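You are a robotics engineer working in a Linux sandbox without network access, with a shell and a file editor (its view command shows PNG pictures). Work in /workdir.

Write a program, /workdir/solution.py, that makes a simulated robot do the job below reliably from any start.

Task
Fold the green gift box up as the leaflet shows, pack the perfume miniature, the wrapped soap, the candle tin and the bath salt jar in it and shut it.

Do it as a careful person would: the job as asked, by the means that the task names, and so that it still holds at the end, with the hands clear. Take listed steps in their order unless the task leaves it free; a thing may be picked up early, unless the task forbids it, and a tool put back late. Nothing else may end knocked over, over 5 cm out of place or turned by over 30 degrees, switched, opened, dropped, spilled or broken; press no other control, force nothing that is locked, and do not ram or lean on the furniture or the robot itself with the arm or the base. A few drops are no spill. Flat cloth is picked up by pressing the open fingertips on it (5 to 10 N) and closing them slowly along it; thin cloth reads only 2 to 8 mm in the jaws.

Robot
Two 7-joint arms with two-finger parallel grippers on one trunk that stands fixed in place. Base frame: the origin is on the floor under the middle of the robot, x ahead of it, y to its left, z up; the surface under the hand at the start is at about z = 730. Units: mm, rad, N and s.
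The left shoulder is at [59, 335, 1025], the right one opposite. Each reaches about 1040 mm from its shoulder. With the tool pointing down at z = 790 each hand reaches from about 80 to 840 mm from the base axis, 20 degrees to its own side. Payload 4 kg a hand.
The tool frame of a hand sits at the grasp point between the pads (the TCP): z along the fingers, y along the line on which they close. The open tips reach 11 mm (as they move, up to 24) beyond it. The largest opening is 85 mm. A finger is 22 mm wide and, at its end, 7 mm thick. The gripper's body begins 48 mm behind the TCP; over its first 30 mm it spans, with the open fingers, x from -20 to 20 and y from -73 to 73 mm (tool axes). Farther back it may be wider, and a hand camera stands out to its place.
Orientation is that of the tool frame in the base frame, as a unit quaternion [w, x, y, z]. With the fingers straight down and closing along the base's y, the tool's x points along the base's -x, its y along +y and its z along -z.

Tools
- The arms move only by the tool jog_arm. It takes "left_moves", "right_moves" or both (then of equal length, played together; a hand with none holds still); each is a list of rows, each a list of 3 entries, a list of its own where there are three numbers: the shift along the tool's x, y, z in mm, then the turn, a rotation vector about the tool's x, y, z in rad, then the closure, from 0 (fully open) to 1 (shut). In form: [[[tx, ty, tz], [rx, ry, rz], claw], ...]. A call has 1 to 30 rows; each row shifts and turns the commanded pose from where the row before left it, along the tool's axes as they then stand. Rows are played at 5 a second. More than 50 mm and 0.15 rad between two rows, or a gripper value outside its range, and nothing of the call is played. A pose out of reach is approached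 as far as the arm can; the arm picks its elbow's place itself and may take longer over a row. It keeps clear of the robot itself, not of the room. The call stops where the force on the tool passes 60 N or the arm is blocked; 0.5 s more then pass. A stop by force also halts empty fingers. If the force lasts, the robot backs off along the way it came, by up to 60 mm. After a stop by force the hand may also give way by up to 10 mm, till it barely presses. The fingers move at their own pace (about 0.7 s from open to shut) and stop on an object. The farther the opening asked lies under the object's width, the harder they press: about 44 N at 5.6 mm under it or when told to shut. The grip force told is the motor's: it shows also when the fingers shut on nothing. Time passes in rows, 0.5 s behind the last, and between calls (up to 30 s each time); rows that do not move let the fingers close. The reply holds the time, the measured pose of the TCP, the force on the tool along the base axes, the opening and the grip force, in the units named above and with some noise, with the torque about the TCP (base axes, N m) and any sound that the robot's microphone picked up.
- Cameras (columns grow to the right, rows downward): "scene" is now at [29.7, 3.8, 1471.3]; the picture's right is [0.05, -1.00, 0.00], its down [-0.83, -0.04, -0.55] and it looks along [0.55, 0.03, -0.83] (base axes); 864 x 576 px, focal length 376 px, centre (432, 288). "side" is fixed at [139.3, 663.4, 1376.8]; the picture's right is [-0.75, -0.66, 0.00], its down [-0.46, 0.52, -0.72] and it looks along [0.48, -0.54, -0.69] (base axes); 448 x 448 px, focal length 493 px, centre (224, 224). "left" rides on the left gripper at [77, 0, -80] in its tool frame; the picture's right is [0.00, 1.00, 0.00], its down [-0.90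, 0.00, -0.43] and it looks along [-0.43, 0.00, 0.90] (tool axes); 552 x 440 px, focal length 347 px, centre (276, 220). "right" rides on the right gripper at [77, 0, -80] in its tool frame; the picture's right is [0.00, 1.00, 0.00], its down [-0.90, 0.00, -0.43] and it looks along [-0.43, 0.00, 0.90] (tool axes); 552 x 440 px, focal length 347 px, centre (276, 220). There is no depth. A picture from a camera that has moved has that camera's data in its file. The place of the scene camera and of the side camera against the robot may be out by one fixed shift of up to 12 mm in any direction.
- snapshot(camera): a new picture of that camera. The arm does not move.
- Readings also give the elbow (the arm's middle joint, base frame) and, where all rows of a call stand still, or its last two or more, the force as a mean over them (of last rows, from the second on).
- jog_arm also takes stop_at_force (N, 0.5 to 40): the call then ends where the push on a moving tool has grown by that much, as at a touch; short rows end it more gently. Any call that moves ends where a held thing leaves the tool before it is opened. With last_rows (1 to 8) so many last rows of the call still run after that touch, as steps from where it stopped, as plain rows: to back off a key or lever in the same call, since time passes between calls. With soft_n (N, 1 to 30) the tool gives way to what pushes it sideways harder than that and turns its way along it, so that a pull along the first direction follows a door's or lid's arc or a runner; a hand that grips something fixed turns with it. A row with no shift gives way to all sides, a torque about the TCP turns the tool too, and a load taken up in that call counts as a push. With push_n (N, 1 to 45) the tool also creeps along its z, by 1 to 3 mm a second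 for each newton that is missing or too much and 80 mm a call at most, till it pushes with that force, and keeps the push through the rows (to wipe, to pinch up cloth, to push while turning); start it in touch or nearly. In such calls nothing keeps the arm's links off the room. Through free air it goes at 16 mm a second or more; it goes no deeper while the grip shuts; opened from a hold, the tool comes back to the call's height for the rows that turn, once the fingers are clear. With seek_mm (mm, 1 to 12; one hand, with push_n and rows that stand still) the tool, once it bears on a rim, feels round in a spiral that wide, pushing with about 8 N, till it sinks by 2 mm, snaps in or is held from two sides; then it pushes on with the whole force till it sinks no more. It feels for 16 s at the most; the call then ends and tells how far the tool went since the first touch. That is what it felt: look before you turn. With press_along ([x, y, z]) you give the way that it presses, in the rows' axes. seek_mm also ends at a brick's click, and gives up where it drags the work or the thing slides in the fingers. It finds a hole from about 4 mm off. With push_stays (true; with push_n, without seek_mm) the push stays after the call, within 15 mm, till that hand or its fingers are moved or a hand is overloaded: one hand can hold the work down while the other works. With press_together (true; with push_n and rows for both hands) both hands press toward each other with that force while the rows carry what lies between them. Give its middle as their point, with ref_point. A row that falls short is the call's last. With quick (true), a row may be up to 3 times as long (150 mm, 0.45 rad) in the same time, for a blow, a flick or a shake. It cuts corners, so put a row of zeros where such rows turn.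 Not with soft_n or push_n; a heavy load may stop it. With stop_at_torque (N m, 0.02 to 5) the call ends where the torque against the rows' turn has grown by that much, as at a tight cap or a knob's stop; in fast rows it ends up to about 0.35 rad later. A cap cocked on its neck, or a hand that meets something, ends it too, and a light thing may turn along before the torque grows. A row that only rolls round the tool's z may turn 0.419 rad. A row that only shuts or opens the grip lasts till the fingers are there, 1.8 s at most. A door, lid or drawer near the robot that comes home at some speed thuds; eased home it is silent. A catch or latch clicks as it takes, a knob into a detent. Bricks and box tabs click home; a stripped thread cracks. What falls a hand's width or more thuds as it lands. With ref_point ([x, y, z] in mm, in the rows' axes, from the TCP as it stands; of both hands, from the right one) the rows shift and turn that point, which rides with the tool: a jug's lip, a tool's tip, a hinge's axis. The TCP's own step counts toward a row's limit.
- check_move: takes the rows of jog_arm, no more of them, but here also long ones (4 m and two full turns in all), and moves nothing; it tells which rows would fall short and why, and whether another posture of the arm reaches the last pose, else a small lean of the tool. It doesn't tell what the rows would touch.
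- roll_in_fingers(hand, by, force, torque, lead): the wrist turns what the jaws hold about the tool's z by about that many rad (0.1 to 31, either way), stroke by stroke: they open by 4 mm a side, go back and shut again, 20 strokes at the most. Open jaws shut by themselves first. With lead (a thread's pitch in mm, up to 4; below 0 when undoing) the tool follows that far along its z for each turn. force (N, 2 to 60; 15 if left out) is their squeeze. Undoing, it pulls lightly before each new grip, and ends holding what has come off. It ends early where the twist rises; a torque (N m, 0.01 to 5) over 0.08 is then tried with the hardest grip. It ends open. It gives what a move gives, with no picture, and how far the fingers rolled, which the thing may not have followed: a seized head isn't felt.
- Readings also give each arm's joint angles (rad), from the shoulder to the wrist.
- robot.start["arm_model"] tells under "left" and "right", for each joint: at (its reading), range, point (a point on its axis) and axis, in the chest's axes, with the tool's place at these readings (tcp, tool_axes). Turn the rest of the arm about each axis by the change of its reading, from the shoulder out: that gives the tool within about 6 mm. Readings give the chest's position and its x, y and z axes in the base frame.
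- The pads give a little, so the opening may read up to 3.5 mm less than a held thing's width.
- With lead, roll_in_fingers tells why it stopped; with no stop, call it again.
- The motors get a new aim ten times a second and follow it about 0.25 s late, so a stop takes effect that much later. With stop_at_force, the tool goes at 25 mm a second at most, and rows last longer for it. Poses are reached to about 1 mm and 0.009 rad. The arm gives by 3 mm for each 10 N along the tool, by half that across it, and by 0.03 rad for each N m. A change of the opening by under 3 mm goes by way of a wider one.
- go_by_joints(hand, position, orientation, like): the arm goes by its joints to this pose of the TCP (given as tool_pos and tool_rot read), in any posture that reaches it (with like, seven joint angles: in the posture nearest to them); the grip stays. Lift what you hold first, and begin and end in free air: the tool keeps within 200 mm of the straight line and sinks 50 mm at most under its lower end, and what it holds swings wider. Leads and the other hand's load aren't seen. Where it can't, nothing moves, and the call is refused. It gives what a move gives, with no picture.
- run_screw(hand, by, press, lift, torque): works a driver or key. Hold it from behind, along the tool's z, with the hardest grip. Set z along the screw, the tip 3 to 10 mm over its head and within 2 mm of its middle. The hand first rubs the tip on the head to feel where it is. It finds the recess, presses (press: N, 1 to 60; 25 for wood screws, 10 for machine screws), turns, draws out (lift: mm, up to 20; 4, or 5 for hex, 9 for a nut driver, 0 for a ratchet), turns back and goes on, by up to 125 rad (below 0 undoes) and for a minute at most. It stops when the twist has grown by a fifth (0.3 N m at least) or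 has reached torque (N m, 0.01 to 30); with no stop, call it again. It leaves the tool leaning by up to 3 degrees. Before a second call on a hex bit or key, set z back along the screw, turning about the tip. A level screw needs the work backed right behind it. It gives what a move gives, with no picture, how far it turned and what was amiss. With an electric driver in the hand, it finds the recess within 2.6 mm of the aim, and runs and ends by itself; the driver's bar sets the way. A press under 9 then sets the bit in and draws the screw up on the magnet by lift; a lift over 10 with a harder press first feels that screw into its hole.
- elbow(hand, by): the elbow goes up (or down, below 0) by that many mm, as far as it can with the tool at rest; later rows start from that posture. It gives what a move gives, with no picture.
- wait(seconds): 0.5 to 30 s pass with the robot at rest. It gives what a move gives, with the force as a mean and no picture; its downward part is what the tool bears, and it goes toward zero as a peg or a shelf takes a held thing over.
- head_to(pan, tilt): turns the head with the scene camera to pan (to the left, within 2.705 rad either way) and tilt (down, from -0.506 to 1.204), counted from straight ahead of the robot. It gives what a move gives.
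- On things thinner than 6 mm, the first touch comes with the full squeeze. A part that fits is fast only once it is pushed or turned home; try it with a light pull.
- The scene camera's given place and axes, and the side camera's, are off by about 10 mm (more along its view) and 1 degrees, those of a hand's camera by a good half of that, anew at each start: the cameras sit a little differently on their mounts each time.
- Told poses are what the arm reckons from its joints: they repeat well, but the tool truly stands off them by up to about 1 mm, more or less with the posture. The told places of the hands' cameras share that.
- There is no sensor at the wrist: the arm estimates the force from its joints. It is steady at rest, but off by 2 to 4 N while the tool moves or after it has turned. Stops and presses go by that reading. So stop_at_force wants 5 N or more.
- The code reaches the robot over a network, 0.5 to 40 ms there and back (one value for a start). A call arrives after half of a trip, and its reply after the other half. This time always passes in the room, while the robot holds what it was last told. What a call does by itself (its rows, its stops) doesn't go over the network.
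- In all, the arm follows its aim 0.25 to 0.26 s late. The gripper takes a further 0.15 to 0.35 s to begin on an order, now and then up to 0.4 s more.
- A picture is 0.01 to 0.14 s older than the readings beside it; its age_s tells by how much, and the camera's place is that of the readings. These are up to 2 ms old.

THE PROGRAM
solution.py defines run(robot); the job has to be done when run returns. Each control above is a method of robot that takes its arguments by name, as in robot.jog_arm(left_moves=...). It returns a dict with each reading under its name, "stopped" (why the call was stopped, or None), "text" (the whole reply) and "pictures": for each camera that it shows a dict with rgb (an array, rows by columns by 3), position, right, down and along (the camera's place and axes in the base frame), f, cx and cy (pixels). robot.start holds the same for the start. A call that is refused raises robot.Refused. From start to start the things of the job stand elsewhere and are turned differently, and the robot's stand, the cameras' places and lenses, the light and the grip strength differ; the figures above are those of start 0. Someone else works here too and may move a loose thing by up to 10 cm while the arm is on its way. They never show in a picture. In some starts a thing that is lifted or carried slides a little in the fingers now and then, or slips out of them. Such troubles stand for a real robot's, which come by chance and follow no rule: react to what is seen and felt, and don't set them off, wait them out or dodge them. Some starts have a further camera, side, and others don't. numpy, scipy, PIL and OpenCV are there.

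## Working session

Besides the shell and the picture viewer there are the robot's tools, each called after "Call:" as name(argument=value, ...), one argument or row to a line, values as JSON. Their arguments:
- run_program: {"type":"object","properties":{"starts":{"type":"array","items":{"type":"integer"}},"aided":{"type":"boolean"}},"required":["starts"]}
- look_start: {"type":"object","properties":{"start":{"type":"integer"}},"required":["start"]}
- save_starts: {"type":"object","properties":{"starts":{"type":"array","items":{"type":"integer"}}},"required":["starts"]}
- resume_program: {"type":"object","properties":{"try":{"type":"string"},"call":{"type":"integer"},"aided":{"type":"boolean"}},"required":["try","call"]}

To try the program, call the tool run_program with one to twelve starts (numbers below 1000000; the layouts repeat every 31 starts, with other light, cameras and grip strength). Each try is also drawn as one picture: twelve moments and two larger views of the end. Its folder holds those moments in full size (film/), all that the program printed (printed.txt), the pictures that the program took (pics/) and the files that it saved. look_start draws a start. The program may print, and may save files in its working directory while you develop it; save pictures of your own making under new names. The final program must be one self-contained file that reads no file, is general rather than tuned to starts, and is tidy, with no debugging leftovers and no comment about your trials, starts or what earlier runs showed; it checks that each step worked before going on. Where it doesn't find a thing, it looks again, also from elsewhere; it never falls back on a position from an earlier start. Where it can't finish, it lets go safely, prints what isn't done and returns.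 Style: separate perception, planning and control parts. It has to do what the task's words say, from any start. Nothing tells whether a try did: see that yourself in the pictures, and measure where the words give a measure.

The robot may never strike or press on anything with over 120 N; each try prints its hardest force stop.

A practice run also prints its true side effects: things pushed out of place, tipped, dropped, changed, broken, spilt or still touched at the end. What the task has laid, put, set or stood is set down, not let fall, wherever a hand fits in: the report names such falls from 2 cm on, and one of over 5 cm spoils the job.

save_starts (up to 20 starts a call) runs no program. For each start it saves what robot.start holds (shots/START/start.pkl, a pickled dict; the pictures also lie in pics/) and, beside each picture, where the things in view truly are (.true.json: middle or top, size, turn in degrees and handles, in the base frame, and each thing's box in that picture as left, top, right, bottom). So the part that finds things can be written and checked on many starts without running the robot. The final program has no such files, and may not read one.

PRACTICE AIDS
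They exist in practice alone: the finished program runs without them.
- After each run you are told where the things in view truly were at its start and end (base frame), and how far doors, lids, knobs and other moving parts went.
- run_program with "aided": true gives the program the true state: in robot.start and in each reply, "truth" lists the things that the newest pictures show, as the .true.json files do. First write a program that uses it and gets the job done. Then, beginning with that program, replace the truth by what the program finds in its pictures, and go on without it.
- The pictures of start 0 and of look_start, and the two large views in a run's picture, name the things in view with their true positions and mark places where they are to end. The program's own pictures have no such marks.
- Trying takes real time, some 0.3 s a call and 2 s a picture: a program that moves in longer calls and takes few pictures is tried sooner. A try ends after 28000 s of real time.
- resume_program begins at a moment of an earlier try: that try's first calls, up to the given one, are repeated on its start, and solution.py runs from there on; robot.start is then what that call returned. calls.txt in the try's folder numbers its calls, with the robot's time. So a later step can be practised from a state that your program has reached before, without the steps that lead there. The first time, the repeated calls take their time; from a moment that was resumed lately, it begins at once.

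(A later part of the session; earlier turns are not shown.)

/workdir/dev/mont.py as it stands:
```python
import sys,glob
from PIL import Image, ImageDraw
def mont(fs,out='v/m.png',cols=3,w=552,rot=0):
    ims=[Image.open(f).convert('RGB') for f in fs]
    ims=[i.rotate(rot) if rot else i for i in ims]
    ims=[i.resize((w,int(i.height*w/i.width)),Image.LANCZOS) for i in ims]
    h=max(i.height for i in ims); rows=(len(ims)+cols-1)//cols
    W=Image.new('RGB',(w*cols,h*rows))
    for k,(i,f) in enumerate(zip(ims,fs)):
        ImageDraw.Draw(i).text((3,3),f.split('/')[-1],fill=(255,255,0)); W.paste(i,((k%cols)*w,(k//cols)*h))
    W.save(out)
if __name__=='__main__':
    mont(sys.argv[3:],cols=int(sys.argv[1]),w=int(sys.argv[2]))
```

```bash
cd /workdir && for e in e10 e11 e12 e13 e21 e26 e27; do echo "#### $e"; cat dev/$e.py; done; cat dev/log.sh dev/show.sh dev/fitc.py
```

```text
#### e10
def run(robot):
    A=Arms(robot); A.claw={'left':1,'right':1}
    A.last=robot.wait(seconds=0.5); B=boxpose(A)
    crease(A,B,'right',(96.5,0),(1,0),27)
    p,R=A.cmd['left']; A.go('left',p+Z*45); A.last=robot.wait(seconds=0.5); A.sync('left')
    over(A,B,{'left':((-130,0),hand([-1,0])),'right':((5,0),hand([1,0],[1,0],28))})
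    hold(A,B,'right',(5,0),30); B=boxpose(A)
    tipgo(A,B,'left',[-130,0,28],step=25)
    crease(A,B,'left',(-96.5,0),(-1,0),27)
    over(A,B,{'left':((-145,65),hand([-1,0])),'right':((40,0),hand([1,0],[1,0],20))})
    hold(A,B,'right',(40,0),20); fold_ear(A,boxpose(A),'left',-1,1,z=10)
    over(A,B,{'right':((145,65),hand([1,0])),'left':((-40,40),hand([-1,0],[-1,0],25))})
    hold(A,B,'left',(-40,40),20); fold_ear(A,boxpose(A),'right',1,1,z=10)
    over(A,B,{'right':((145,-65),hand([1,0]))},z=55); fold_ear(A,boxpose(A),'right',1,-1,z=10)
    over(A,B,{'right':((-145,-65),hand([1,0])),'left':((-10,170),hand([-1,0],[-1,0.5],15))})
    hold(A,B,'left',(-10,170),20); fold_ear(A,boxpose(A),'right',-1,-1,z=10)
    over(A,B,{'left':((-20,50),hand([-0.5,1],[-0.5,1],25)),'right':((0,-175),hand([0,1]))})
    hold(A,B,'left',(-20,50),30); state(A,'ready',B)
    robot.snapshot(camera='side')
#### e11
def run(robot):
    A=Arms(robot); A.claw={'left':1,'right':1}
    A.last=robot.wait(seconds=0.5); B=boxpose(A); h='right'
    over(A,B,{'right':((-145,-65),hand([1,0]))}); fold_ear(A,boxpose(A),'right',-1,-1,z=10)
    over(A,B,{'right':((0,-175),hand([0,1]))}); B=boxpose(A)
    lift_chain(A,B,h); x=0
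    # push the front wall upright, then the inner wall over
    pts=[[x,y-10.6,z] for y,z in ((-108,68),(-98,66),(-88,65),(-78,64))]
    A.run({h:tips(A,B,h,pts)}); state(A,'up',B)
    def P(b,d=28,T=6):
        b=np.radians(b); e=np.array([0,np.sin(b),np.cos(b)]); t=np.array([0,np.cos(b),-np.sin(b)])
        piv=np.array([x,-76.5+7*np.sin(b/2),39.5+7*np.cos(b/2)])
        return piv+e*d+t*(GIVE*T-1.5)+np.array([0,np.interp(np.degrees(b),[75,105],[-10.6,10.6]),0])
    for b0 in range(30,180,15):
        A.run({h:tips(A,B,h,[P(b) for b in np.linspace(b0,b0+15,4)[1:]])}); state(A,'b%d'%(b0+15),B)
        if b0 in(75,135): robot.snapshot(camera='side'); robot.snapshot(camera='right')
    for k in range(3):
        A.go(h,A.cmd[h][0]+B[1]@np.array([0,-3,-1.]),n=2); state(A,'push',B)
    robot.snapshot(camera='side'); robot.snapshot(camera='right')
    tipgo(A,B,h,[x,-40,14],step=6); state(A,'off',B)
    robot.snapshot(camera='side'); robot.snapshot(camera='right')
#### e12
def run(robot):
    A=Arms(robot); A.claw={'left':1,'right':1}
    A.last=robot.wait(seconds=0.5); B=boxpose(A); h='right'; x=0
    p,R=A.cmd[h]; A.cmd[h]=(p+B[1]@np.array([1.6,4.0,0]),R)
    A.go('left',A.cmd['left'][0]-Z*8,step=4)
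    tipgo(A,B,h,[x,-41,9],n=2); tipgo(A,B,h,[x,-41,4],n=2); state(A,'low',B); l0=A.cmd['left'][0]
    for y in range(-46,-84,-4):
        z=np.interp(-y,[46,70],[4,11]); ff=np.interp(-y,[50,80],[0,10])
        A.run({h:tips(A,B,h,[[x,y,z]]*2),'left':A.line('left',l0+B[1]@np.array([0,ff,0]),n=2)}); state(A,'%d,%d'%(y,z),B)
        if 'click' in A.last['text']: break
    robot.snapshot(camera='right')
    A.run({h:tips(A,B,h,[[x,-55,8],[x,-45,8],[x,-35,12]]),'left':A.line('left',l0,n=2)}); state(A,'off',B)
    robot.snapshot(camera='side'); robot.snapshot(camera='right')
#### e13
def run(robot):
    HIDE.update(['Ls','Rs','Lfe','Rfe','Lbe','Rbe','FW','WT','IW'])
    A=Arms(robot); A.claw={'left':1,'right':1}
    A.last=robot.wait(seconds=0.5); B=boxpose(A); h='right'
    A.go(h,A.cmd[h][0]+B[1]@np.array([0,8,0])); resync(A,h)
    tipgo(A,B,h,[0,-73,50],step=20); tipgo(A,B,h,[0,-73,28],step=4); state(A,'top',B)
    resync(A,'left'); B=boxpose(A)
    over(A,B,{'right':((140,196),hand([1,0])),'left':((-5,196),hand([-1,0],[-1,0],28))})
    hold(A,B,'left',(-5,196),38); fold(A,'right',(92,196),(1,0),29.5,16,2)
    B=boxpose(A)
    over(A,B,{'left':((-140,196),hand([-1,0])),'right':((5,196),hand([1,0],[1,-0.4],28))})
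    hold(A,B,'right',(5,196),38); fold(A,'left',(-92,196),(-1,0),29.5,16,2)
    B=boxpose(A)
    over(A,B,{'left':((0,305),hand([0,1])),'right':((0,165),hand([0,-1],[0.3,-1],28))})
    hold(A,B,'right',(0,165),40); fold(A,'left',(0,257.7),(0,1),30,18,2)
    up(A,['left','right']); B=boxpose(A)
    over(A,B,{'left':((0,285),hand([0,1])),'right':((0,-83),hand([1,0],[1,-0.6],25))})
    state(A,'end',B)
    robot.snapshot(camera='side'); robot.snapshot(camera='left')
#### e21
def run(robot):
    HIDE.update(['Ls','Rs','Lfe','Rfe','FW','IW','BW','Lw','Rw'])
    A=Arms(robot); A.claw={'left':1,'right':1}
    robot.snapshot(camera='side'); A.last=robot.wait(seconds=0.5); B=boxpose(A); h='left'
    H3=np.array([0,257.7,1.5]); o3=np.array([0,1.,0]); L=30; r=21
    tipgo(A,B,h,H3+o3*(L+15.6)+Z*5,step=12)
    A.run({h:tips(A,B,h,[H3+o3*(10.6+L*np.cos(np.radians(d))-GIVE*6)+Z*(5+(r-5)*(d-25)/65) for d in np.linspace(25,80,8)])})
    crease(A,B,h,(0,257.7),(0,1),r,target=100,T=6,secs=1)
    resync(A,'right'); B=boxpose(A)
    over(A,B,{'left':((-70,98),hand([-1,0])),'right':((20,-10),hand([1,0],[1,-0.5],28))})
    hold(A,B,'right',(20,-10),25); ear2(A,boxpose(A),'left',-1,1,start=55); unhold(A,'right')
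    over(A,B,{'right':((70,98),hand([1,0])),'left':((-20,-10),hand([-1,0],[-1,0],28))})
    hold(A,B,'left',(-20,-10),25); ear2(A,boxpose(A),'right',1,1,start=55); unhold(A,'left'); B=boxpose(A)
    over(A,B,{'left':((0,285),hand([0,1])),'right':((10,-20),hand([0,-1],[0.3,-0.9],30))})
    hold(A,B,'right',(10,-20),35); state(A,'hold',B)
    B=boxpose(A)
    tipgo(A,B,h,[0,285,8],step=25); tipgo(A,B,h,[0,285,-1],step=4)
    tipgo(A,B,h,[0,259.2+10.6-7,-1],step=4)
    follow(A,B,h,[(0,0,138,0,0),(4,12,138,0,0),(10,26,139,0,0),(16,40,140,0,0)])
    tipgo(A,B,h,[0,270,100],step=15); tipgo(A,B,h,[0,285,18],step=25); state(A,'off a=%.0f'%bwang(A),B)
    follow(A,B,h,[(0,14,155,-22,0),(0,15,143,-22,0),(20,22,143,-22,0),(48,42,120,0,0),(70,52,115,0,0)],snap=(4,))
    follow(A,B,h,[(70,52,115,0,0),(45,40,118,0,0),(20,22,150,-25,0)])
    unhold(A,'right'); B=boxpose(A); state(A,'stage1 a=%.0f'%bwang(A),B); robot.snapshot(camera='side')
    tipgo(A,B,'right',[10,-105,60]); tipgo(A,B,'right',[10,-100,12],step=15); tipgo(A,B,'right',[10,-88,12],step=4); state(A,'stop',B)
    follow(A,B,h,[(20,22,150,-25,0),(32,26,143,-24,0),(50,42,118,0,0),(68,55,95,0,0),(82,62,75,0,0),(86,72,72,0,0),(86,80,70,0,0)],snap=(6,))
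    B=boxpose(A)
    cornerf(A,B,'right',[(-92,25),(-100,45),(-100,64)],'up')
    cornerf(A,B,'right',[(-90,64),(-80,63),(-72,61),(-67,59),(-63,57)],'tuck'); robot.snapshot(camera='side')
    follow(A,B,h,[(86,80,70,0,0),(86,88,70,0,0)])
    cornerf(A,B,'right',[(-70,57),(-85,57),(-110,60)],'out'); robot.snapshot(camera='side')
    follow(A,B,h,[(86,88,70,0,0),(90,90,80,-2,0),(92,90,100,-8,0)])
    A.last=robot.wait(seconds=5); state(A,'held a=%.0f'%bwang(A),B)
    A.go(h,A.meas(h)[0]+Z*1,step=3); state(A,'off a=%.0f'%bwang(A),B)
    for _ in range(2): A.go(h,A.cmd[h][0]+Z*10,step=3); state(A,'off a=%.0f'%bwang(A),B)
    A.go(h,A.cmd[h][0]+Z*90,step=10); state(A,'off a=%.0f'%bwang(A),B)
    for _ in range(2): A.last=robot.wait(seconds=5); state(A,'wait a=%.0f'%bwang(A),B)
    robot.snapshot(camera='side'); robot.snapshot(camera='left')
#### e26
def fold_pt(a): return np.array([76.5+38*np.cos(np.radians(a)),1.5+38*np.sin(np.radians(a))])
def run(robot):
    HIDE.update(['Ls','Rs','Lfe','Rfe','FW','IW','BW','Lw','Rw'])
    A=Arms(robot); A.claw={'left':1,'right':1}
    robot.snapshot(camera='side'); A.last=robot.wait(seconds=0.5); B=boxpose(A); h='left'
    hold(A,B,'right',(10,-20),35); B=boxpose(A)
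    tipgo(A,B,h,[0,300,100]); tipgo(A,B,h,[0,300,8],step=25); tipgo(A,B,h,[0,300,-1],step=4)
    tipgo(A,B,h,[0,259.2+10.6-7,-1],step=4)
    follow(A,B,h,[(0,0,138,0,0),(4,12,138,0,0),(9,28,139,0,0),(12,46,140,0,0)])
    tipgo(A,B,h,[0,280,100],step=15); tipgo(A,B,h,[0,300,16],step=25)
    follow(A,B,h,[(0,14,165,-22,0),(0,15,143,-22,0),(8,38,143,-22,8),(10,62,121,0,20),(9,83,105,0,20),(3,89,50,0,20),(0,88,10,0,20)])
    corner(A,B,h,[(114,8),(112,8)],20,'in')
    for aa in ((4,8,12,16),(21,26,31,36),(41,46)):
        corner(A,B,h,[fold_pt(a)+[-2.5,np.interp(a,[0,8,30,50],[6.5,8,8,6])] for a in aa],20,str(aa[-1]))
    robot.snapshot(camera='side'); A.last=robot.wait(seconds=2)
    corner(A,B,h,[(100,26),(110,18),(125,12),(160,12)],20,'off')
    unhold(A,'right'); B=boxpose(A); state(A,'stage1 a=%.0f'%bwang(A),B)
    tipgo(A,B,'right',[10,-105,60]); tipgo(A,B,'right',[10,-100,8],step=15); tipgo(A,B,'right',[10,-87,8],step=4); state(A,'stop',B)
    corner(A,B,h,[(140,9),(122,9),(113,9),(109,9)],16,'re')
    for aa in ((28,34,40,46),(52,58,64,70),(77,84,91,98)):
        corner(A,B,h,[fold_pt(a)+[-6,-np.interp(a,[22,45,90],[7,8,12])] for a in aa],16,str(aa[-1]))
    A.last=robot.wait(seconds=4); robot.snapshot(camera='side')
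    corner(A,B,h,[(80,27),(92,26),(105,24),(120,24)],16,'off'); B=boxpose(A)
    follow(A,B,h,[(30,50,17,0,16),(48,50,17,0,16),(66,54,17,0,16),(84,60,17,0,16),(92,66,17,0,16),(92,72,17,-2,16)])
    A.go(h,A.cmd[h][0]-Z*10+B[1]@[0,-2,0],step=3); state(A,'pin a=%.0f'%bwang(A),B); robot.snapshot(camera='side')
    B=boxpose(A); g='right'
    def fr(y,z,ln,x=0):
        R=B[1]@hand([0,-1],[0,-1],ln); return (Wd(B,[x,y,z])-R@[-10.6,0,24],R,1)
    A.go(g,*fr(-104,30,20)[:2]); A.go(g,*fr(-104,45,3)[:2])
    A.run({g:[fr(y,45,3) for y in(-92,-87,-83,-79,-75)]}); state(A,'t1 a=%.0f'%bwang(A),B)
    A.run({g:[fr(y,45,3) for y in(-71,-67,-64,-61)]}); state(A,'t2 a=%.0f'%bwang(A),B); robot.snapshot(camera='side')
    def roll(l0,l1):
        p,R=A.cmd[h]; c=p+R@[-3,0,24]; P=[]
        for ln in np.linspace(l0,l1,4)[1:]:
            Q=B[1]@hand([0,1],[0,1],ln+1e-6); P.append((c-Q@[-3,0,24]-Z*0.25*(l0-ln)+B[1]@[0,-0.15*(l0-ln),0],Q,1))
        A.run({h:P}); state(A,'roll a=%.0f'%bwang(A),B)
    roll(16,8); roll(8,0)
    for x0,x1 in((0,20),(20,-20),(-20,0)):
        A.run({g:[fr(-61,45,3,x) for x in np.linspace(x0,x1,5)[1:]]}); state(A,'wipe a=%.0f'%bwang(A),B)
    robot.snapshot(camera='side')
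    A.run({g:[fr(-70,45,3),fr(-80,48,3),fr(-85,75,3),fr(-60,80,3),fr(-40,80,3)]}); state(A,'out a=%.0f'%bwang(A),B); robot.snapshot(camera='side')
    A.run({g:[fr(-40,z,3) for z in(70,62,56,50,45,40,35,31)]}); state(A,'press a=%.0f'%bwang(A),B)
    A.last=robot.wait(seconds=5); state(A,'held a=%.0f'%bwang(A),B)
    unhold(A,h,120); h=g; state(A,'unpin a=%.0f'%bwang(A),B)
    A.go(h,A.meas(h)[0]+Z*1,step=3); state(A,'off a=%.0f'%bwang(A),B)
    for _ in range(2): A.go(h,A.cmd[h][0]+Z*10,step=3); state(A,'off a=%.0f'%bwang(A),B)
    A.go(h,A.cmd[h][0]+B[1]@[0,-120,30],step=20); state(A,'off a=%.0f'%bwang(A),B)
    for _ in range(2): A.last=robot.wait(seconds=10); state(A,'wait a=%.0f'%bwang(A),B)
    robot.snapshot(camera='side'); robot.snapshot(camera='left')
#### e27
import pickle
def run(robot):
    t0=time.time()
    A=Arms(robot); A.claw={'left':1,'right':1}; rec=[]
    T=truth(A); b=T.get('green gift box')
    SG={'left':1,'right':-1}
    def park(h):
        posture(A,h,np.array([330,SG[h]*470,980.]),hand([1,-SG[h]*0.5]))
    for h in SG: park(h)
    A.go('left',c=1); A.go('right',c=1); print(list(A.last.keys()),A.last.get('pictures') and list(A.last['pictures']))
    A.last=robot.snapshot(camera='scene'); print(list(A.last.keys()))
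    T=truth(A); B=boxpose(A); print([(k,v['centre'],v['yaw']) for k,v in T.items() if 'gift' in k or 'board' in k])
    board=T.get('goods board')
    def log(h,tag):
        A.last=robot.wait(seconds=0.5)
        rec.append(dict(h=h,tag=tag,cmd=A.cmd[h],meas=A.meas(h),F=A.force(h),T=np.array(A.last[h+'_wrist_torque']),q=A.last[h+'_joint angles'],elbow=A.last[h+'_elbow']))
    for h in SG:
        sh=np.array([59,SG[h]*335.]); c=Wd(B,[0,30,0]); d=c[:2]-sh; D=np.linalg.norm(d); d/=D
        for a in(-110,0,110):
            cam=(rz(a)@[*d,0])[:2]
            for ln in(0,10,20,30,40):
                R=hand(cam,-d,ln); al=R@[-.43,0,.9]; p=c-al*330-R@[77,0,-80]; w=p-R[:,2]*310
                if np.linalg.norm(w-[*sh,1025])<690: break
            A.run({h:turnpath(A,h,p,R)}); log(h,'view'); print(h,a,ln,A.last[h+'_joint angles']); robot.snapshot(camera=h)
        for ln,ld in((0,[1,0]),(28,-d),(28,[0,SG[h]])):
            R=hand(d,ld,ln); p=c+Z*60-R[:,2]*24
            if np.linalg.norm(p-R[:,2]*310-[*sh,1025])>715: continue
            A.run({h:turnpath(A,h,p,R)}); A.go(h,p-Z*45); log(h,'free')
            for z in(58,64,70):
                A.go(h,p-Z*z,step=5); log(h,'z')
            press(A,h,40); log(h,'z'); p0=A.cmd[h][0]
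            for v in([7,0,0],[-7,0,0],[0,0,0],[0,7,0],[0,-7,0],[0,0,0]):
                A.go(h,p0+v,step=5); log(h,'lat')
            A.go(h,p+Z*60,step=15); log(h,'free')
        if h=='right' and board:
            c=np.array(board['centre'],float); d=c[:2]-sh; d/=np.linalg.norm(d)
            for dist,cl in((300,1),(200,0)):
                R=hand(d); p=c-R@[-.43,0,.9]*dist-R@[77,0,-80]
                A.run({h:turnpath(A,h,p+Z*0,R,cl)}); robot.wait(seconds=1); robot.snapshot(camera=h)
        A.run({h:turnpath(A,h,np.array([330,SG[h]*470,980.]),hand([1,-SG[h]*0.5]))})
    pickle.dump(dict(rec=rec,start={k:v for k,v in robot.start.items() if k!='pictures'},truth=T),open('rec.pkl','wb'))
    print('wall',t0,time.time())
#!/bin/bash
d=$(ls -d /workdir/runs/* | sort -V | tail -1); echo $d; cat $d/log.txt | cut -c1-${1:-200}; tail -1 $d/calls.txt
#!/bin/bash
cd /workdir; date; dev/log.sh; d=$(ls -d runs/* | sort -V | tail -1)
python3 dev/mont.py ${1:-4} ${2:-400} $(ls $d/pics/*.png | tail -n ${3:-6})
import pickle,numpy as np,sys
sys.path.insert(0,'dev'); from kin import *
np.set_printoptions(suppress=True,precision=2,linewidth=200)
from scipy.optimize import nnls,least_squares
G=[]
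for s in(13,21,1):
    D=pickle.load(open(f'runs/042_start{s}/rec.pkl','rb')); K={h:Kin(D['start'],h) for h in('left','right')}
    for r in D['rec']:
        if r['tag']=='view': continue
        k=K[r['h']]; x,Q,P,A=k.fk(np.array(r['q'])); tip=x+Q[:,2]*24
        t=lambda x:x[0]+x[1][:,2]*24
        e=dict(J=np.cross(A,tip-P).T,A=A.T,Q=Q,d=t(r['meas'])-t(r['cmd']),w=Rot.from_matrix(r['meas'][1]@r['cmd'][1].T).as_rotvec(),F=r['F'],id=(s,r['h']),q=r['q'])
        if r['tag']=='free':
            if tip[2]<770: G.append([e])
        elif r['F'][2]>7: G[-1].append(e)
def C(p,s): return s['J']@np.diag(np.array([p[0]]*4+[p[1]]*3)/1e6)@s['J'].T+s['Q']@np.diag([p[3],p[3],p[2]])@s['Q'].T
def res(p,g=None):
    out=[]
    for g in G:
        e=np.array([np.linalg.solve(C(p,s),s['d'])-s['F'] for s in g]); out.append(e-e.mean(0))
    return np.concatenate(out).ravel()
r=least_squares(res,[1,2.5,.3,.15],bounds=(1e-4,100)); print(r.x,r.fun.reshape(-1,3).std(0))
print(res([1,2.5,.3,.15]).reshape(-1,3).std(0))
for g in G[::3]:
    print(g[0]['id'],C(r.x,g[1]).ravel())
    for s in g: print('   ',s['F'],s['d'],np.linalg.solve(C(r.x,s),s['d'])-s['F'])
```

```bash
cd /workdir && cat runs/041_start22/log.txt; ls runs/041_start22 runs/041_start22/pics runs/042_start13/pics shots/0 shots/0/pics; cat shots/0/pics/000_scene.true.json | head -c 5000
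```

```text
4/12/138 a=6 t439 box 402,171,731 -76 t0 Rbe=94 WT=88 Lid=10 Fl=75 |l 0.3,264.3,44.1 F-1,10,3 |r 8.9,-20.0,8.2 F1,-1,32 
9/28/139 a=10 t440 box 402,171,731 -76 t0 Rbe=94 WT=88 Lid=27 Fl=56 |l 0.0,240.9,92.5 F-0,8,4 |r 8.9,-20.1,8.2 F0,-1,32 
12/46/140 a=10 t442 box 402,171,731 -76 t0 Rbe=94 WT=88 Lid=49 Fl=52 |l -0.1,200.4,127.3 F-4,3,0 |r 8.9,-20.1,8.2 F0,-1,32 
0/15/143 a=-0 t446 box 402,171,731 -76 t0 Rbe=94 WT=88 Lid=15 Fl=83 |l 0.7,265.1,16.2 F-2,5,2 |r 8.9,-20.1,8.2 F1,0,33 
8/38/143 a=9 t447 box 402,171,731 -76 t0 Rbe=94 WT=88 Lid=36 Fl=52 |l 0.9,226.0,85.8 F-4,2,2 |r 8.9,-20.1,8.2 F0,0,33 
10/62/121 a=13 t449 box 402,171,731 -76 t0 Rbe=94 WT=88 Lid=58 Fl=51 |l 0.3,162.6,119.2 F-2,3,-1 |r 8.9,-20.1,8.2 F0,0,33 
9/83/105 a=12 t450 box 402,171,731 -76 t0 Rbe=94 WT=88 Lid=81 Fl=51 |l 0.5,122.3,108.3 F-1,3,1 |r 8.8,-20.0,8.2 F0,0,32 
3/89/50 a=7 t451 box 402,171,731 -76 t0 Rbe=94 WT=88 Lid=83 Fl=51 |l 0.2,126.5,49.8 F-2,4,1 |r 8.8,-20.0,8.2 F1,0,33 
0/88/10 a=6 t453 box 402,171,731 -76 t0 Lbe=97 Rbe=94 WT=88 Lid=85 |l -0.1,126.9,7.7 F-2,2,1 |r 8.8,-20.1,8.2 F0,-0,32 
in a=6 c116.0,8.8 t454 box 402,171,731 -76 t0 Lbe=97 Rbe=94 WT=88 Lid=86 |l 0.2,126.0,5.3 F-2,7,3 |r 8.8,-20.1,8.2 F1,-0,32 
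16 a=19 c114.1,18.5 t455 box 402,171,731 -76 t0 Lbe=97 Rbe=94 WT=88 Lid=73 |l 0.0,124.1,15.0 F-1,6,-2 |r 8.8,-20.2,8.2 F0,-0,32 
36 a=37 c107.8,30.4 t456 box 402,172,731 -76 t0 Lbe=97 Rbe=94 WT=88 Lid=61 |l -0.3,117.8,26.9 F-3,6,-1 |r 8.7,-20.3,8.2 F0,-0,32 
46 a=44 c103.9,34.9 t457 box 402,172,731 -76 t0 Lbe=97 Rbe=94 WT=88 Lid=60 |l -0.5,113.9,31.4 F-2,5,-1 |r 8.7,-20.3,8.2 F-0,-0,33 
off a=21 c160.9,12.1 t461 box 402,172,731 -76 t0 Rbe=94 WT=88 Lid=47 |l 0.7,170.9,8.5 F-2,1,1 |r 8.7,-20.3,8.3 F0,-2,33 
stage1 a=21 t464 box 401,171,732 -76 t0 WT=88 Lid=47 Fl=51 |l 0.6,172.0,7.9 F-2,-0,2 |r 8.5,-20.2,61.0 F-0,1,-1 
stop     t468 box 402,171,731 -76 t0 Lbe=97 Rbe=94 WT=88 Lid=48 |l 0.6,172.0,8.0 F-2,2,0 |r 9.7,-86.6,8.8 F-0,-1,-1 
re a=29 c110.2,9.1 t469 box 401,172,732 -76 t0 Lbe=97 Rbe=94 WT=88 Lid=68 |l -0.2,120.4,6.2 F-2,1,2 |r 9.6,-86.8,8.8 F-0,-1,-1 
46 a=40 c100.7,20.6 t470 box 399,171,734 -76 t2 Lbe=97 Rbe=94 WT=88 Lid=57 |l -0.4,110.9,17.8 F-1,6,2 |r 9.0,-89.7,8.5 F-1,-4,0 
70 a=65 c88.2,27.1 t472 box 398,171,733 -76 t1 Lbe=97 Rbe=94 WT=88 Lid=47 |l 0.3,98.4,24.3 F-2,6,-1 |r 9.0,-90.1,8.6 F0,-4,0 
98 a=91 c72.9,28.1 t473 box 396,171,731 -76 t0 Lbe=97 Rbe=96 WT=88 Lid=47 Fl=51 |l -0.1,83.1,25.4 F-2,11,1 |r 8.9,-92.0,8.5 F-1,-8,2 
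off a=50 c121.2,23.1 t479 box 402,172,731 -76 t0 Lbe=97 Rbe=94 WT=88 Lid=46 |l 0.7,131.4,20.2 F-3,1,1 |r 9.5,-86.3,9.0 F-2,-0,-1 
48/50/17 a=50 t480 box 402,172,731 -76 t0 Lbe=97 Rbe=94 WT=88 Lid=46 Fl=51 |l 0.2,111.9,43.5 F-1,2,0 |r 10.2,-87.6,8.9 F-0,0,-1 
66/54/17 a=66 t482 box 401,171,732 -76 t0 Lbe=97 Rbe=94 WT=88 Lid=47 Fl=51 |l 0.2,96.3,48.8 F-2,3,0 |r 10.3,-88.1,8.8 F-0,-2,-1 
84/60/17 a=84 t483 box 401,171,731 -76 t0 Lbe=97 Rbe=94 WT=88 Lid=56 Fl=51 |l 0.5,78.9,47.8 F-1,3,0 |r 10.2,-88.0,8.8 F-1,-2,-0 
92/66/17 a=91 t484 box 401,171,731 -76 t0 Lbe=97 Rbe=94 WT=88 Lid=63 Fl=51 |l 0.4,71.9,44.9 F-2,2,4 |r 10.3,-88.0,8.9 F-1,-2,-0 
92/72/17 a=91 t486 box 401,171,731 -76 t0 Lbe=97 Rbe=94 WT=88 Lid=73 Fl=51 |l 0.3,70.6,42.3 F-2,2,5 |r 10.3,-88.0,8.9 F-1,-2,-1 
pin a=91 t487 box 401,171,731 -76 t0 Lbe=97 Rbe=94 WT=88 Lid=75 Fl=51 |l 0.6,70.6,41.4 F-6,2,24 |r 10.3,-87.9,9.0 F-0,-1,-0 
t1 a=87  t491 box 401,171,731 -76 t0 Lbe=97 Rbe=94 WT=88 Lid=77 Fl=73 |l 0.7,74.2,41.7 F-4,4,23 |r -0.5,-86.2,44.3 F0,-4,-1 
t2 a=86  t492 box 401,170,731 -76 t0 Lbe=97 Rbe=94 WT=88 Lid=76 Fl=97 |l 0.7,75.2,42.1 F-4,7,22 |r -0.4,-73.5,43.8 F-1,-5,-0 
roll a=86 t493 box 401,170,731 -76 t0 Lbe=95 Rbe=94 WT=88 Lid=77 Fl=98 |l 0.9,75.5,43.1 F-5,8,28 |r -0.4,-73.5,43.6 F-1,-4,0 
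roll a=86 t495 box 401,170,731 -76 t0 Lbe=89 Rbe=89 WT=88 Lid=87 Fl=96 |l 1.2,74.6,42.3 F-3,7,29 |r -0.0,-75.2,42.9 F-1,-5,-0 
wipe a=88 t496 box 401,170,731 -76 t0 Lbe=90 Rbe=90 WT=88 Lid=92 Fl=87 |l 1.4,72.4,40.3 F-4,5,27 |r 19.3,-71.1,45.7 F-1,0,-0 
wipe a=88 t497 box 401,170,731 -76 t0 Lbe=90 Rbe=90 WT=88 Lid=92 Fl=87 |l 1.5,72.2,40.3 F-3,5,27 |r -20.2,-71.2,44.6 F-0,1,-0 
wipe a=88 t499 box 401,170,731 -76 t0 Lbe=91 Rbe=90 WT=88 Lid=93 Fl=87 |l 1.6,71.9,40.3 F-4,4,26 |r -0.3,-71.1,45.6 F-0,0,1 
out a=88 t500 box 400,169,731 -76 t0 Lbe=91 Rbe=90 WT=88 Lid=93 Fl=87 |l 1.8,71.8,40.2 F-3,4,26 |r -0.3,-49.9,79.9 F-2,0,-0 
press a=88 t503 box 400,169,731 -76 t0 Lbe=91 Rbe=90 WT=88 Lid=94 Fl=86 |l 1.8,71.7,40.1 F-4,4,24 |r -0.9,-50.1,35.2 F0,-0,6 
held a=88 t508 box 400,169,731 -76 t0 Lbe=90 Rbe=90 WT=88 Lid=95 Fl=85 |l 1.9,71.9,40.1 F-3,4,25 |r -0.9,-49.7,35.2 F0,1,6 
unpin a=88 t510 box 400,169,731 -76 t0 Rbe=89 WT=88 Lid=95 Fl=84 |l 2.3,72.0,120.8 F-3,1,-0 |r -1.0,-49.5,35.3 F1,-0,5 
off a=88 t512 box 400,169,731 -76 t0 Rbe=89 WT=88 Lid=95 Fl=84 |l 2.1,72.1,119.9 F-2,0,-0 |r -2.1,-48.7,36.9 F-1,2,0 
off a=88 t513 box 400,169,731 -76 t0 Rbe=89 WT=88 Lid=95 Fl=84 |l 2.1,72.1,120.0 F-3,1,-0 |r -2.0,-49.0,47.2 F0,0,-1 
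off a=88 t515 box 400,169,731 -76 t0 Rbe=89 WT=88 Lid=95 Fl=84 |l 2.1,72.1,120.0 F-3,1,0 |r -2.1,-50.5,57.1 F1,0,-0 
off a=88 t517 box 400,169,731 -76 t0 Lbe=89 Rbe=89 WT=88 Lid=95 Fl=84 |l 2.0,72.1,119.9 F-3,0,0 |r -1.6,-169.8,86.8 F0,1,-0 
wait a=88 t527 box 400,169,731 -76 t0 Lbe=89 Rbe=89 WT=88 Lid=95 Fl=84 |l 2.1,72.1,119.9 F-2,0,0 |r -1.6,-170.0,86.8 F-1,0,-1 
wait a=88 t538 box 400,169,731 -76 t0 Lbe=89 Rbe=89 WT=88 Lid=95 Fl=84 |l 2.1,72.1,119.9 F-3,1,-1 |r -1.6,-170.0,86.8 F-0,2,-0 
runs/041_start22:
calls.txt
film
film.png
log.txt
pics
printed.txt
solution.py

runs/041_start22/pics:
305_side.json
305_side.png
332_side.json
332_side.png
346_side.json
346_side.png
354_side.json
354_side.png
359_side.json
359_side.png
366_side.json
366_side.png
368_side.json
368_side.png
380_side.json
380_side.png
381_left.json
381_left.png

runs/042_start13/pics:
000_left.json
000_left.png
000_right.json
000_right.png
000_scene.json
000_scene.png
000_side.json
000_side.png
007_scene.json
007_scene.png
010_left.json
010_left.png
014_left.json
014_left.png
018_left.json
018_left.png
119_right.json
119_right.png
123_right.json
123_right.png
126_right.json
126_right.png
191_right.json
191_right.png
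194_right.json
194_right.png

shots/0:
pics
start.pkl

shots/0/pics:
000_left.json
000_left.png
000_left.true.json
000_right.json
000_right.png
000_right.true.json
000_scene.json
000_scene.png
000_scene.true.json
000_side.json
000_side.png
000_side.true.json
{"time_s": 0.0, "things": [{"name": "green gift box", "centre": [542.0, 140.0, 731.0], "size": [193.0, 153.0, 3.0], "yaw": 79.0, "tilt": 0, "foot_top_z": [730.0, 733.0], "box": [336, 238, 434, 305]}, {"name": "perfume miniature", "centre": [445.0, -126.0, 749.0], "size": [40.0, 68.0, 22.0], "yaw": 51.0, "tilt": 0, "foot_top_z": [738.0, 760.0], "box": [489, 290, 519, 320]}, {"name": "green gift box inside", "top": [540.0, 140.0, 733.0], "size": [166.0, 116.0], "yaw": 79.0}, {"name": "wrapped soap", "centre": [498.0, -61.0, 749.0], "size": [42.0, 62.0, 22.0], "yaw": 55.0, "tilt": 0, "foot_top_z": [738.0, 760.0], "box": [457, 270, 487, 300]}, {"name": "candle tin", "centre": [522.0, -189.0, 750.0], "size": [47.0, 47.0, 25.0], "yaw": 51.0, "tilt": 0, "foot_top_z": [738.0, 763.0], "box": [517, 267, 540, 290]}, {"name": "bath salt jar", "centre": [576.0, -124.0, 751.0], "size": [41.0, 41.0, 26.0], "yaw": 51.0, "tilt": 0, "foot_top_z": [738.0, 764.0], "box": [490, 248, 508, 268]}, {"name": "goods board", "centre": [509.0, -124.0, 734.0], "size": [170.0, 200.0, 8.0], "yaw": 51.0, "tilt": 0, "foot_top_z": [730.0, 738.0], "box": [443, 242, 554, 338]}, {"name": "green gift box back wall", "centre": [448.0, 158.0, 731.0], "moves": "turns", "axis": [0.19, 0.98, 0.0], "pivot": [466.0, 155.0, 731.0], "now": -0.0, "shut_open": [90.0, 0.0], "box": [330, 288, 417, 321]}, {"name": "green gift box right side", "centre": [564.0, 254.0, 731.0], "moves": "turns", "axis": [0.98, -0.19, 0.0], "pivot": [560.0, 235.0, 731.0], "now": 0.0, "shut_open":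 [90.0, 0.0], "box": [321, 236, 358, 287]}, {"name": "green gift box right back ear", "centre": [470.0, 271.0, 731.0], "handles": [[454.0, 270.0, 731.0]], "moves": "turns", "axis": [0.19, 0.98, 0.0], "pivot": [492.0, 268.0, 731.0], "now": 0.0, "shut_open": [90.0, 0.0], "box": [317, 284, 335, 303]}, {"name": "green gift box front wall", "centre": [636.0, 122.0, 731.0], "moves": "turns", "axis": [-0.19, -0.98, 0.0], "pivot": [617.0, 126.0, 731.0], "now": -0.0, "shut_open": [90.0, 0.0], "box": [359, 227, 438, 253]}, {"name": "green gift box left side", "centre": [520.0, 26.0, 731.0], "moves": "turns", "axis": [-0.98, 0.19, 0.0], "pivot": [523.0, 45.0, 731.0], "now": 0.0, "shut_open": [90.0, 0.0], "box": [418, 254, 448, 308]}, {"name": "green gift box wall top", "centre": [658.0, 118.0, 731.0], "moves": "turns", "axis": [-0.19, -0.98, 0.0], "pivot": [654.0, 118.0, 731.0], "now": -0.0, "shut_open": [90.0, 0.0], "box": [365, 226, 437, 241]}, {"name": "green gift box left back ear", "centre": [427.0, 45.0, 731.0], "handles": [[413.0, 56.0, 731.0]], "moves": "turns", "axis": [0.19, 0.98, 0.0], "pivot": [448.0, 40.0, 731.0], "now": 0.0, "shut_open": [90.0, 0.0], "box": [414, 305, 433, 325]}, {"name": "green gift box right front ear", "centre": [659.0, 235.0, 731.0], "handles": [[675.0, 228.0, 731.0]], "moves": "turns", "axis": [-0.19, -0.98, 0.0], "pivot": [636.0, 240.0, 731.0], "now": 0.0, "shut_open": [90.0, 0.0], "box": [345, 223, 364, 239]}, {"name": "green gift box lid", "centre": [359.0, 175.0, 731.0], "moves": "turns", "axis": [0.19, 0.98, 0.0], "pivot": [429.0, 162.0, 731.0], "now": 0.0, "shut_open": [90.0, 0.0], "box": [304, 302, 411, 382]}]}
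```

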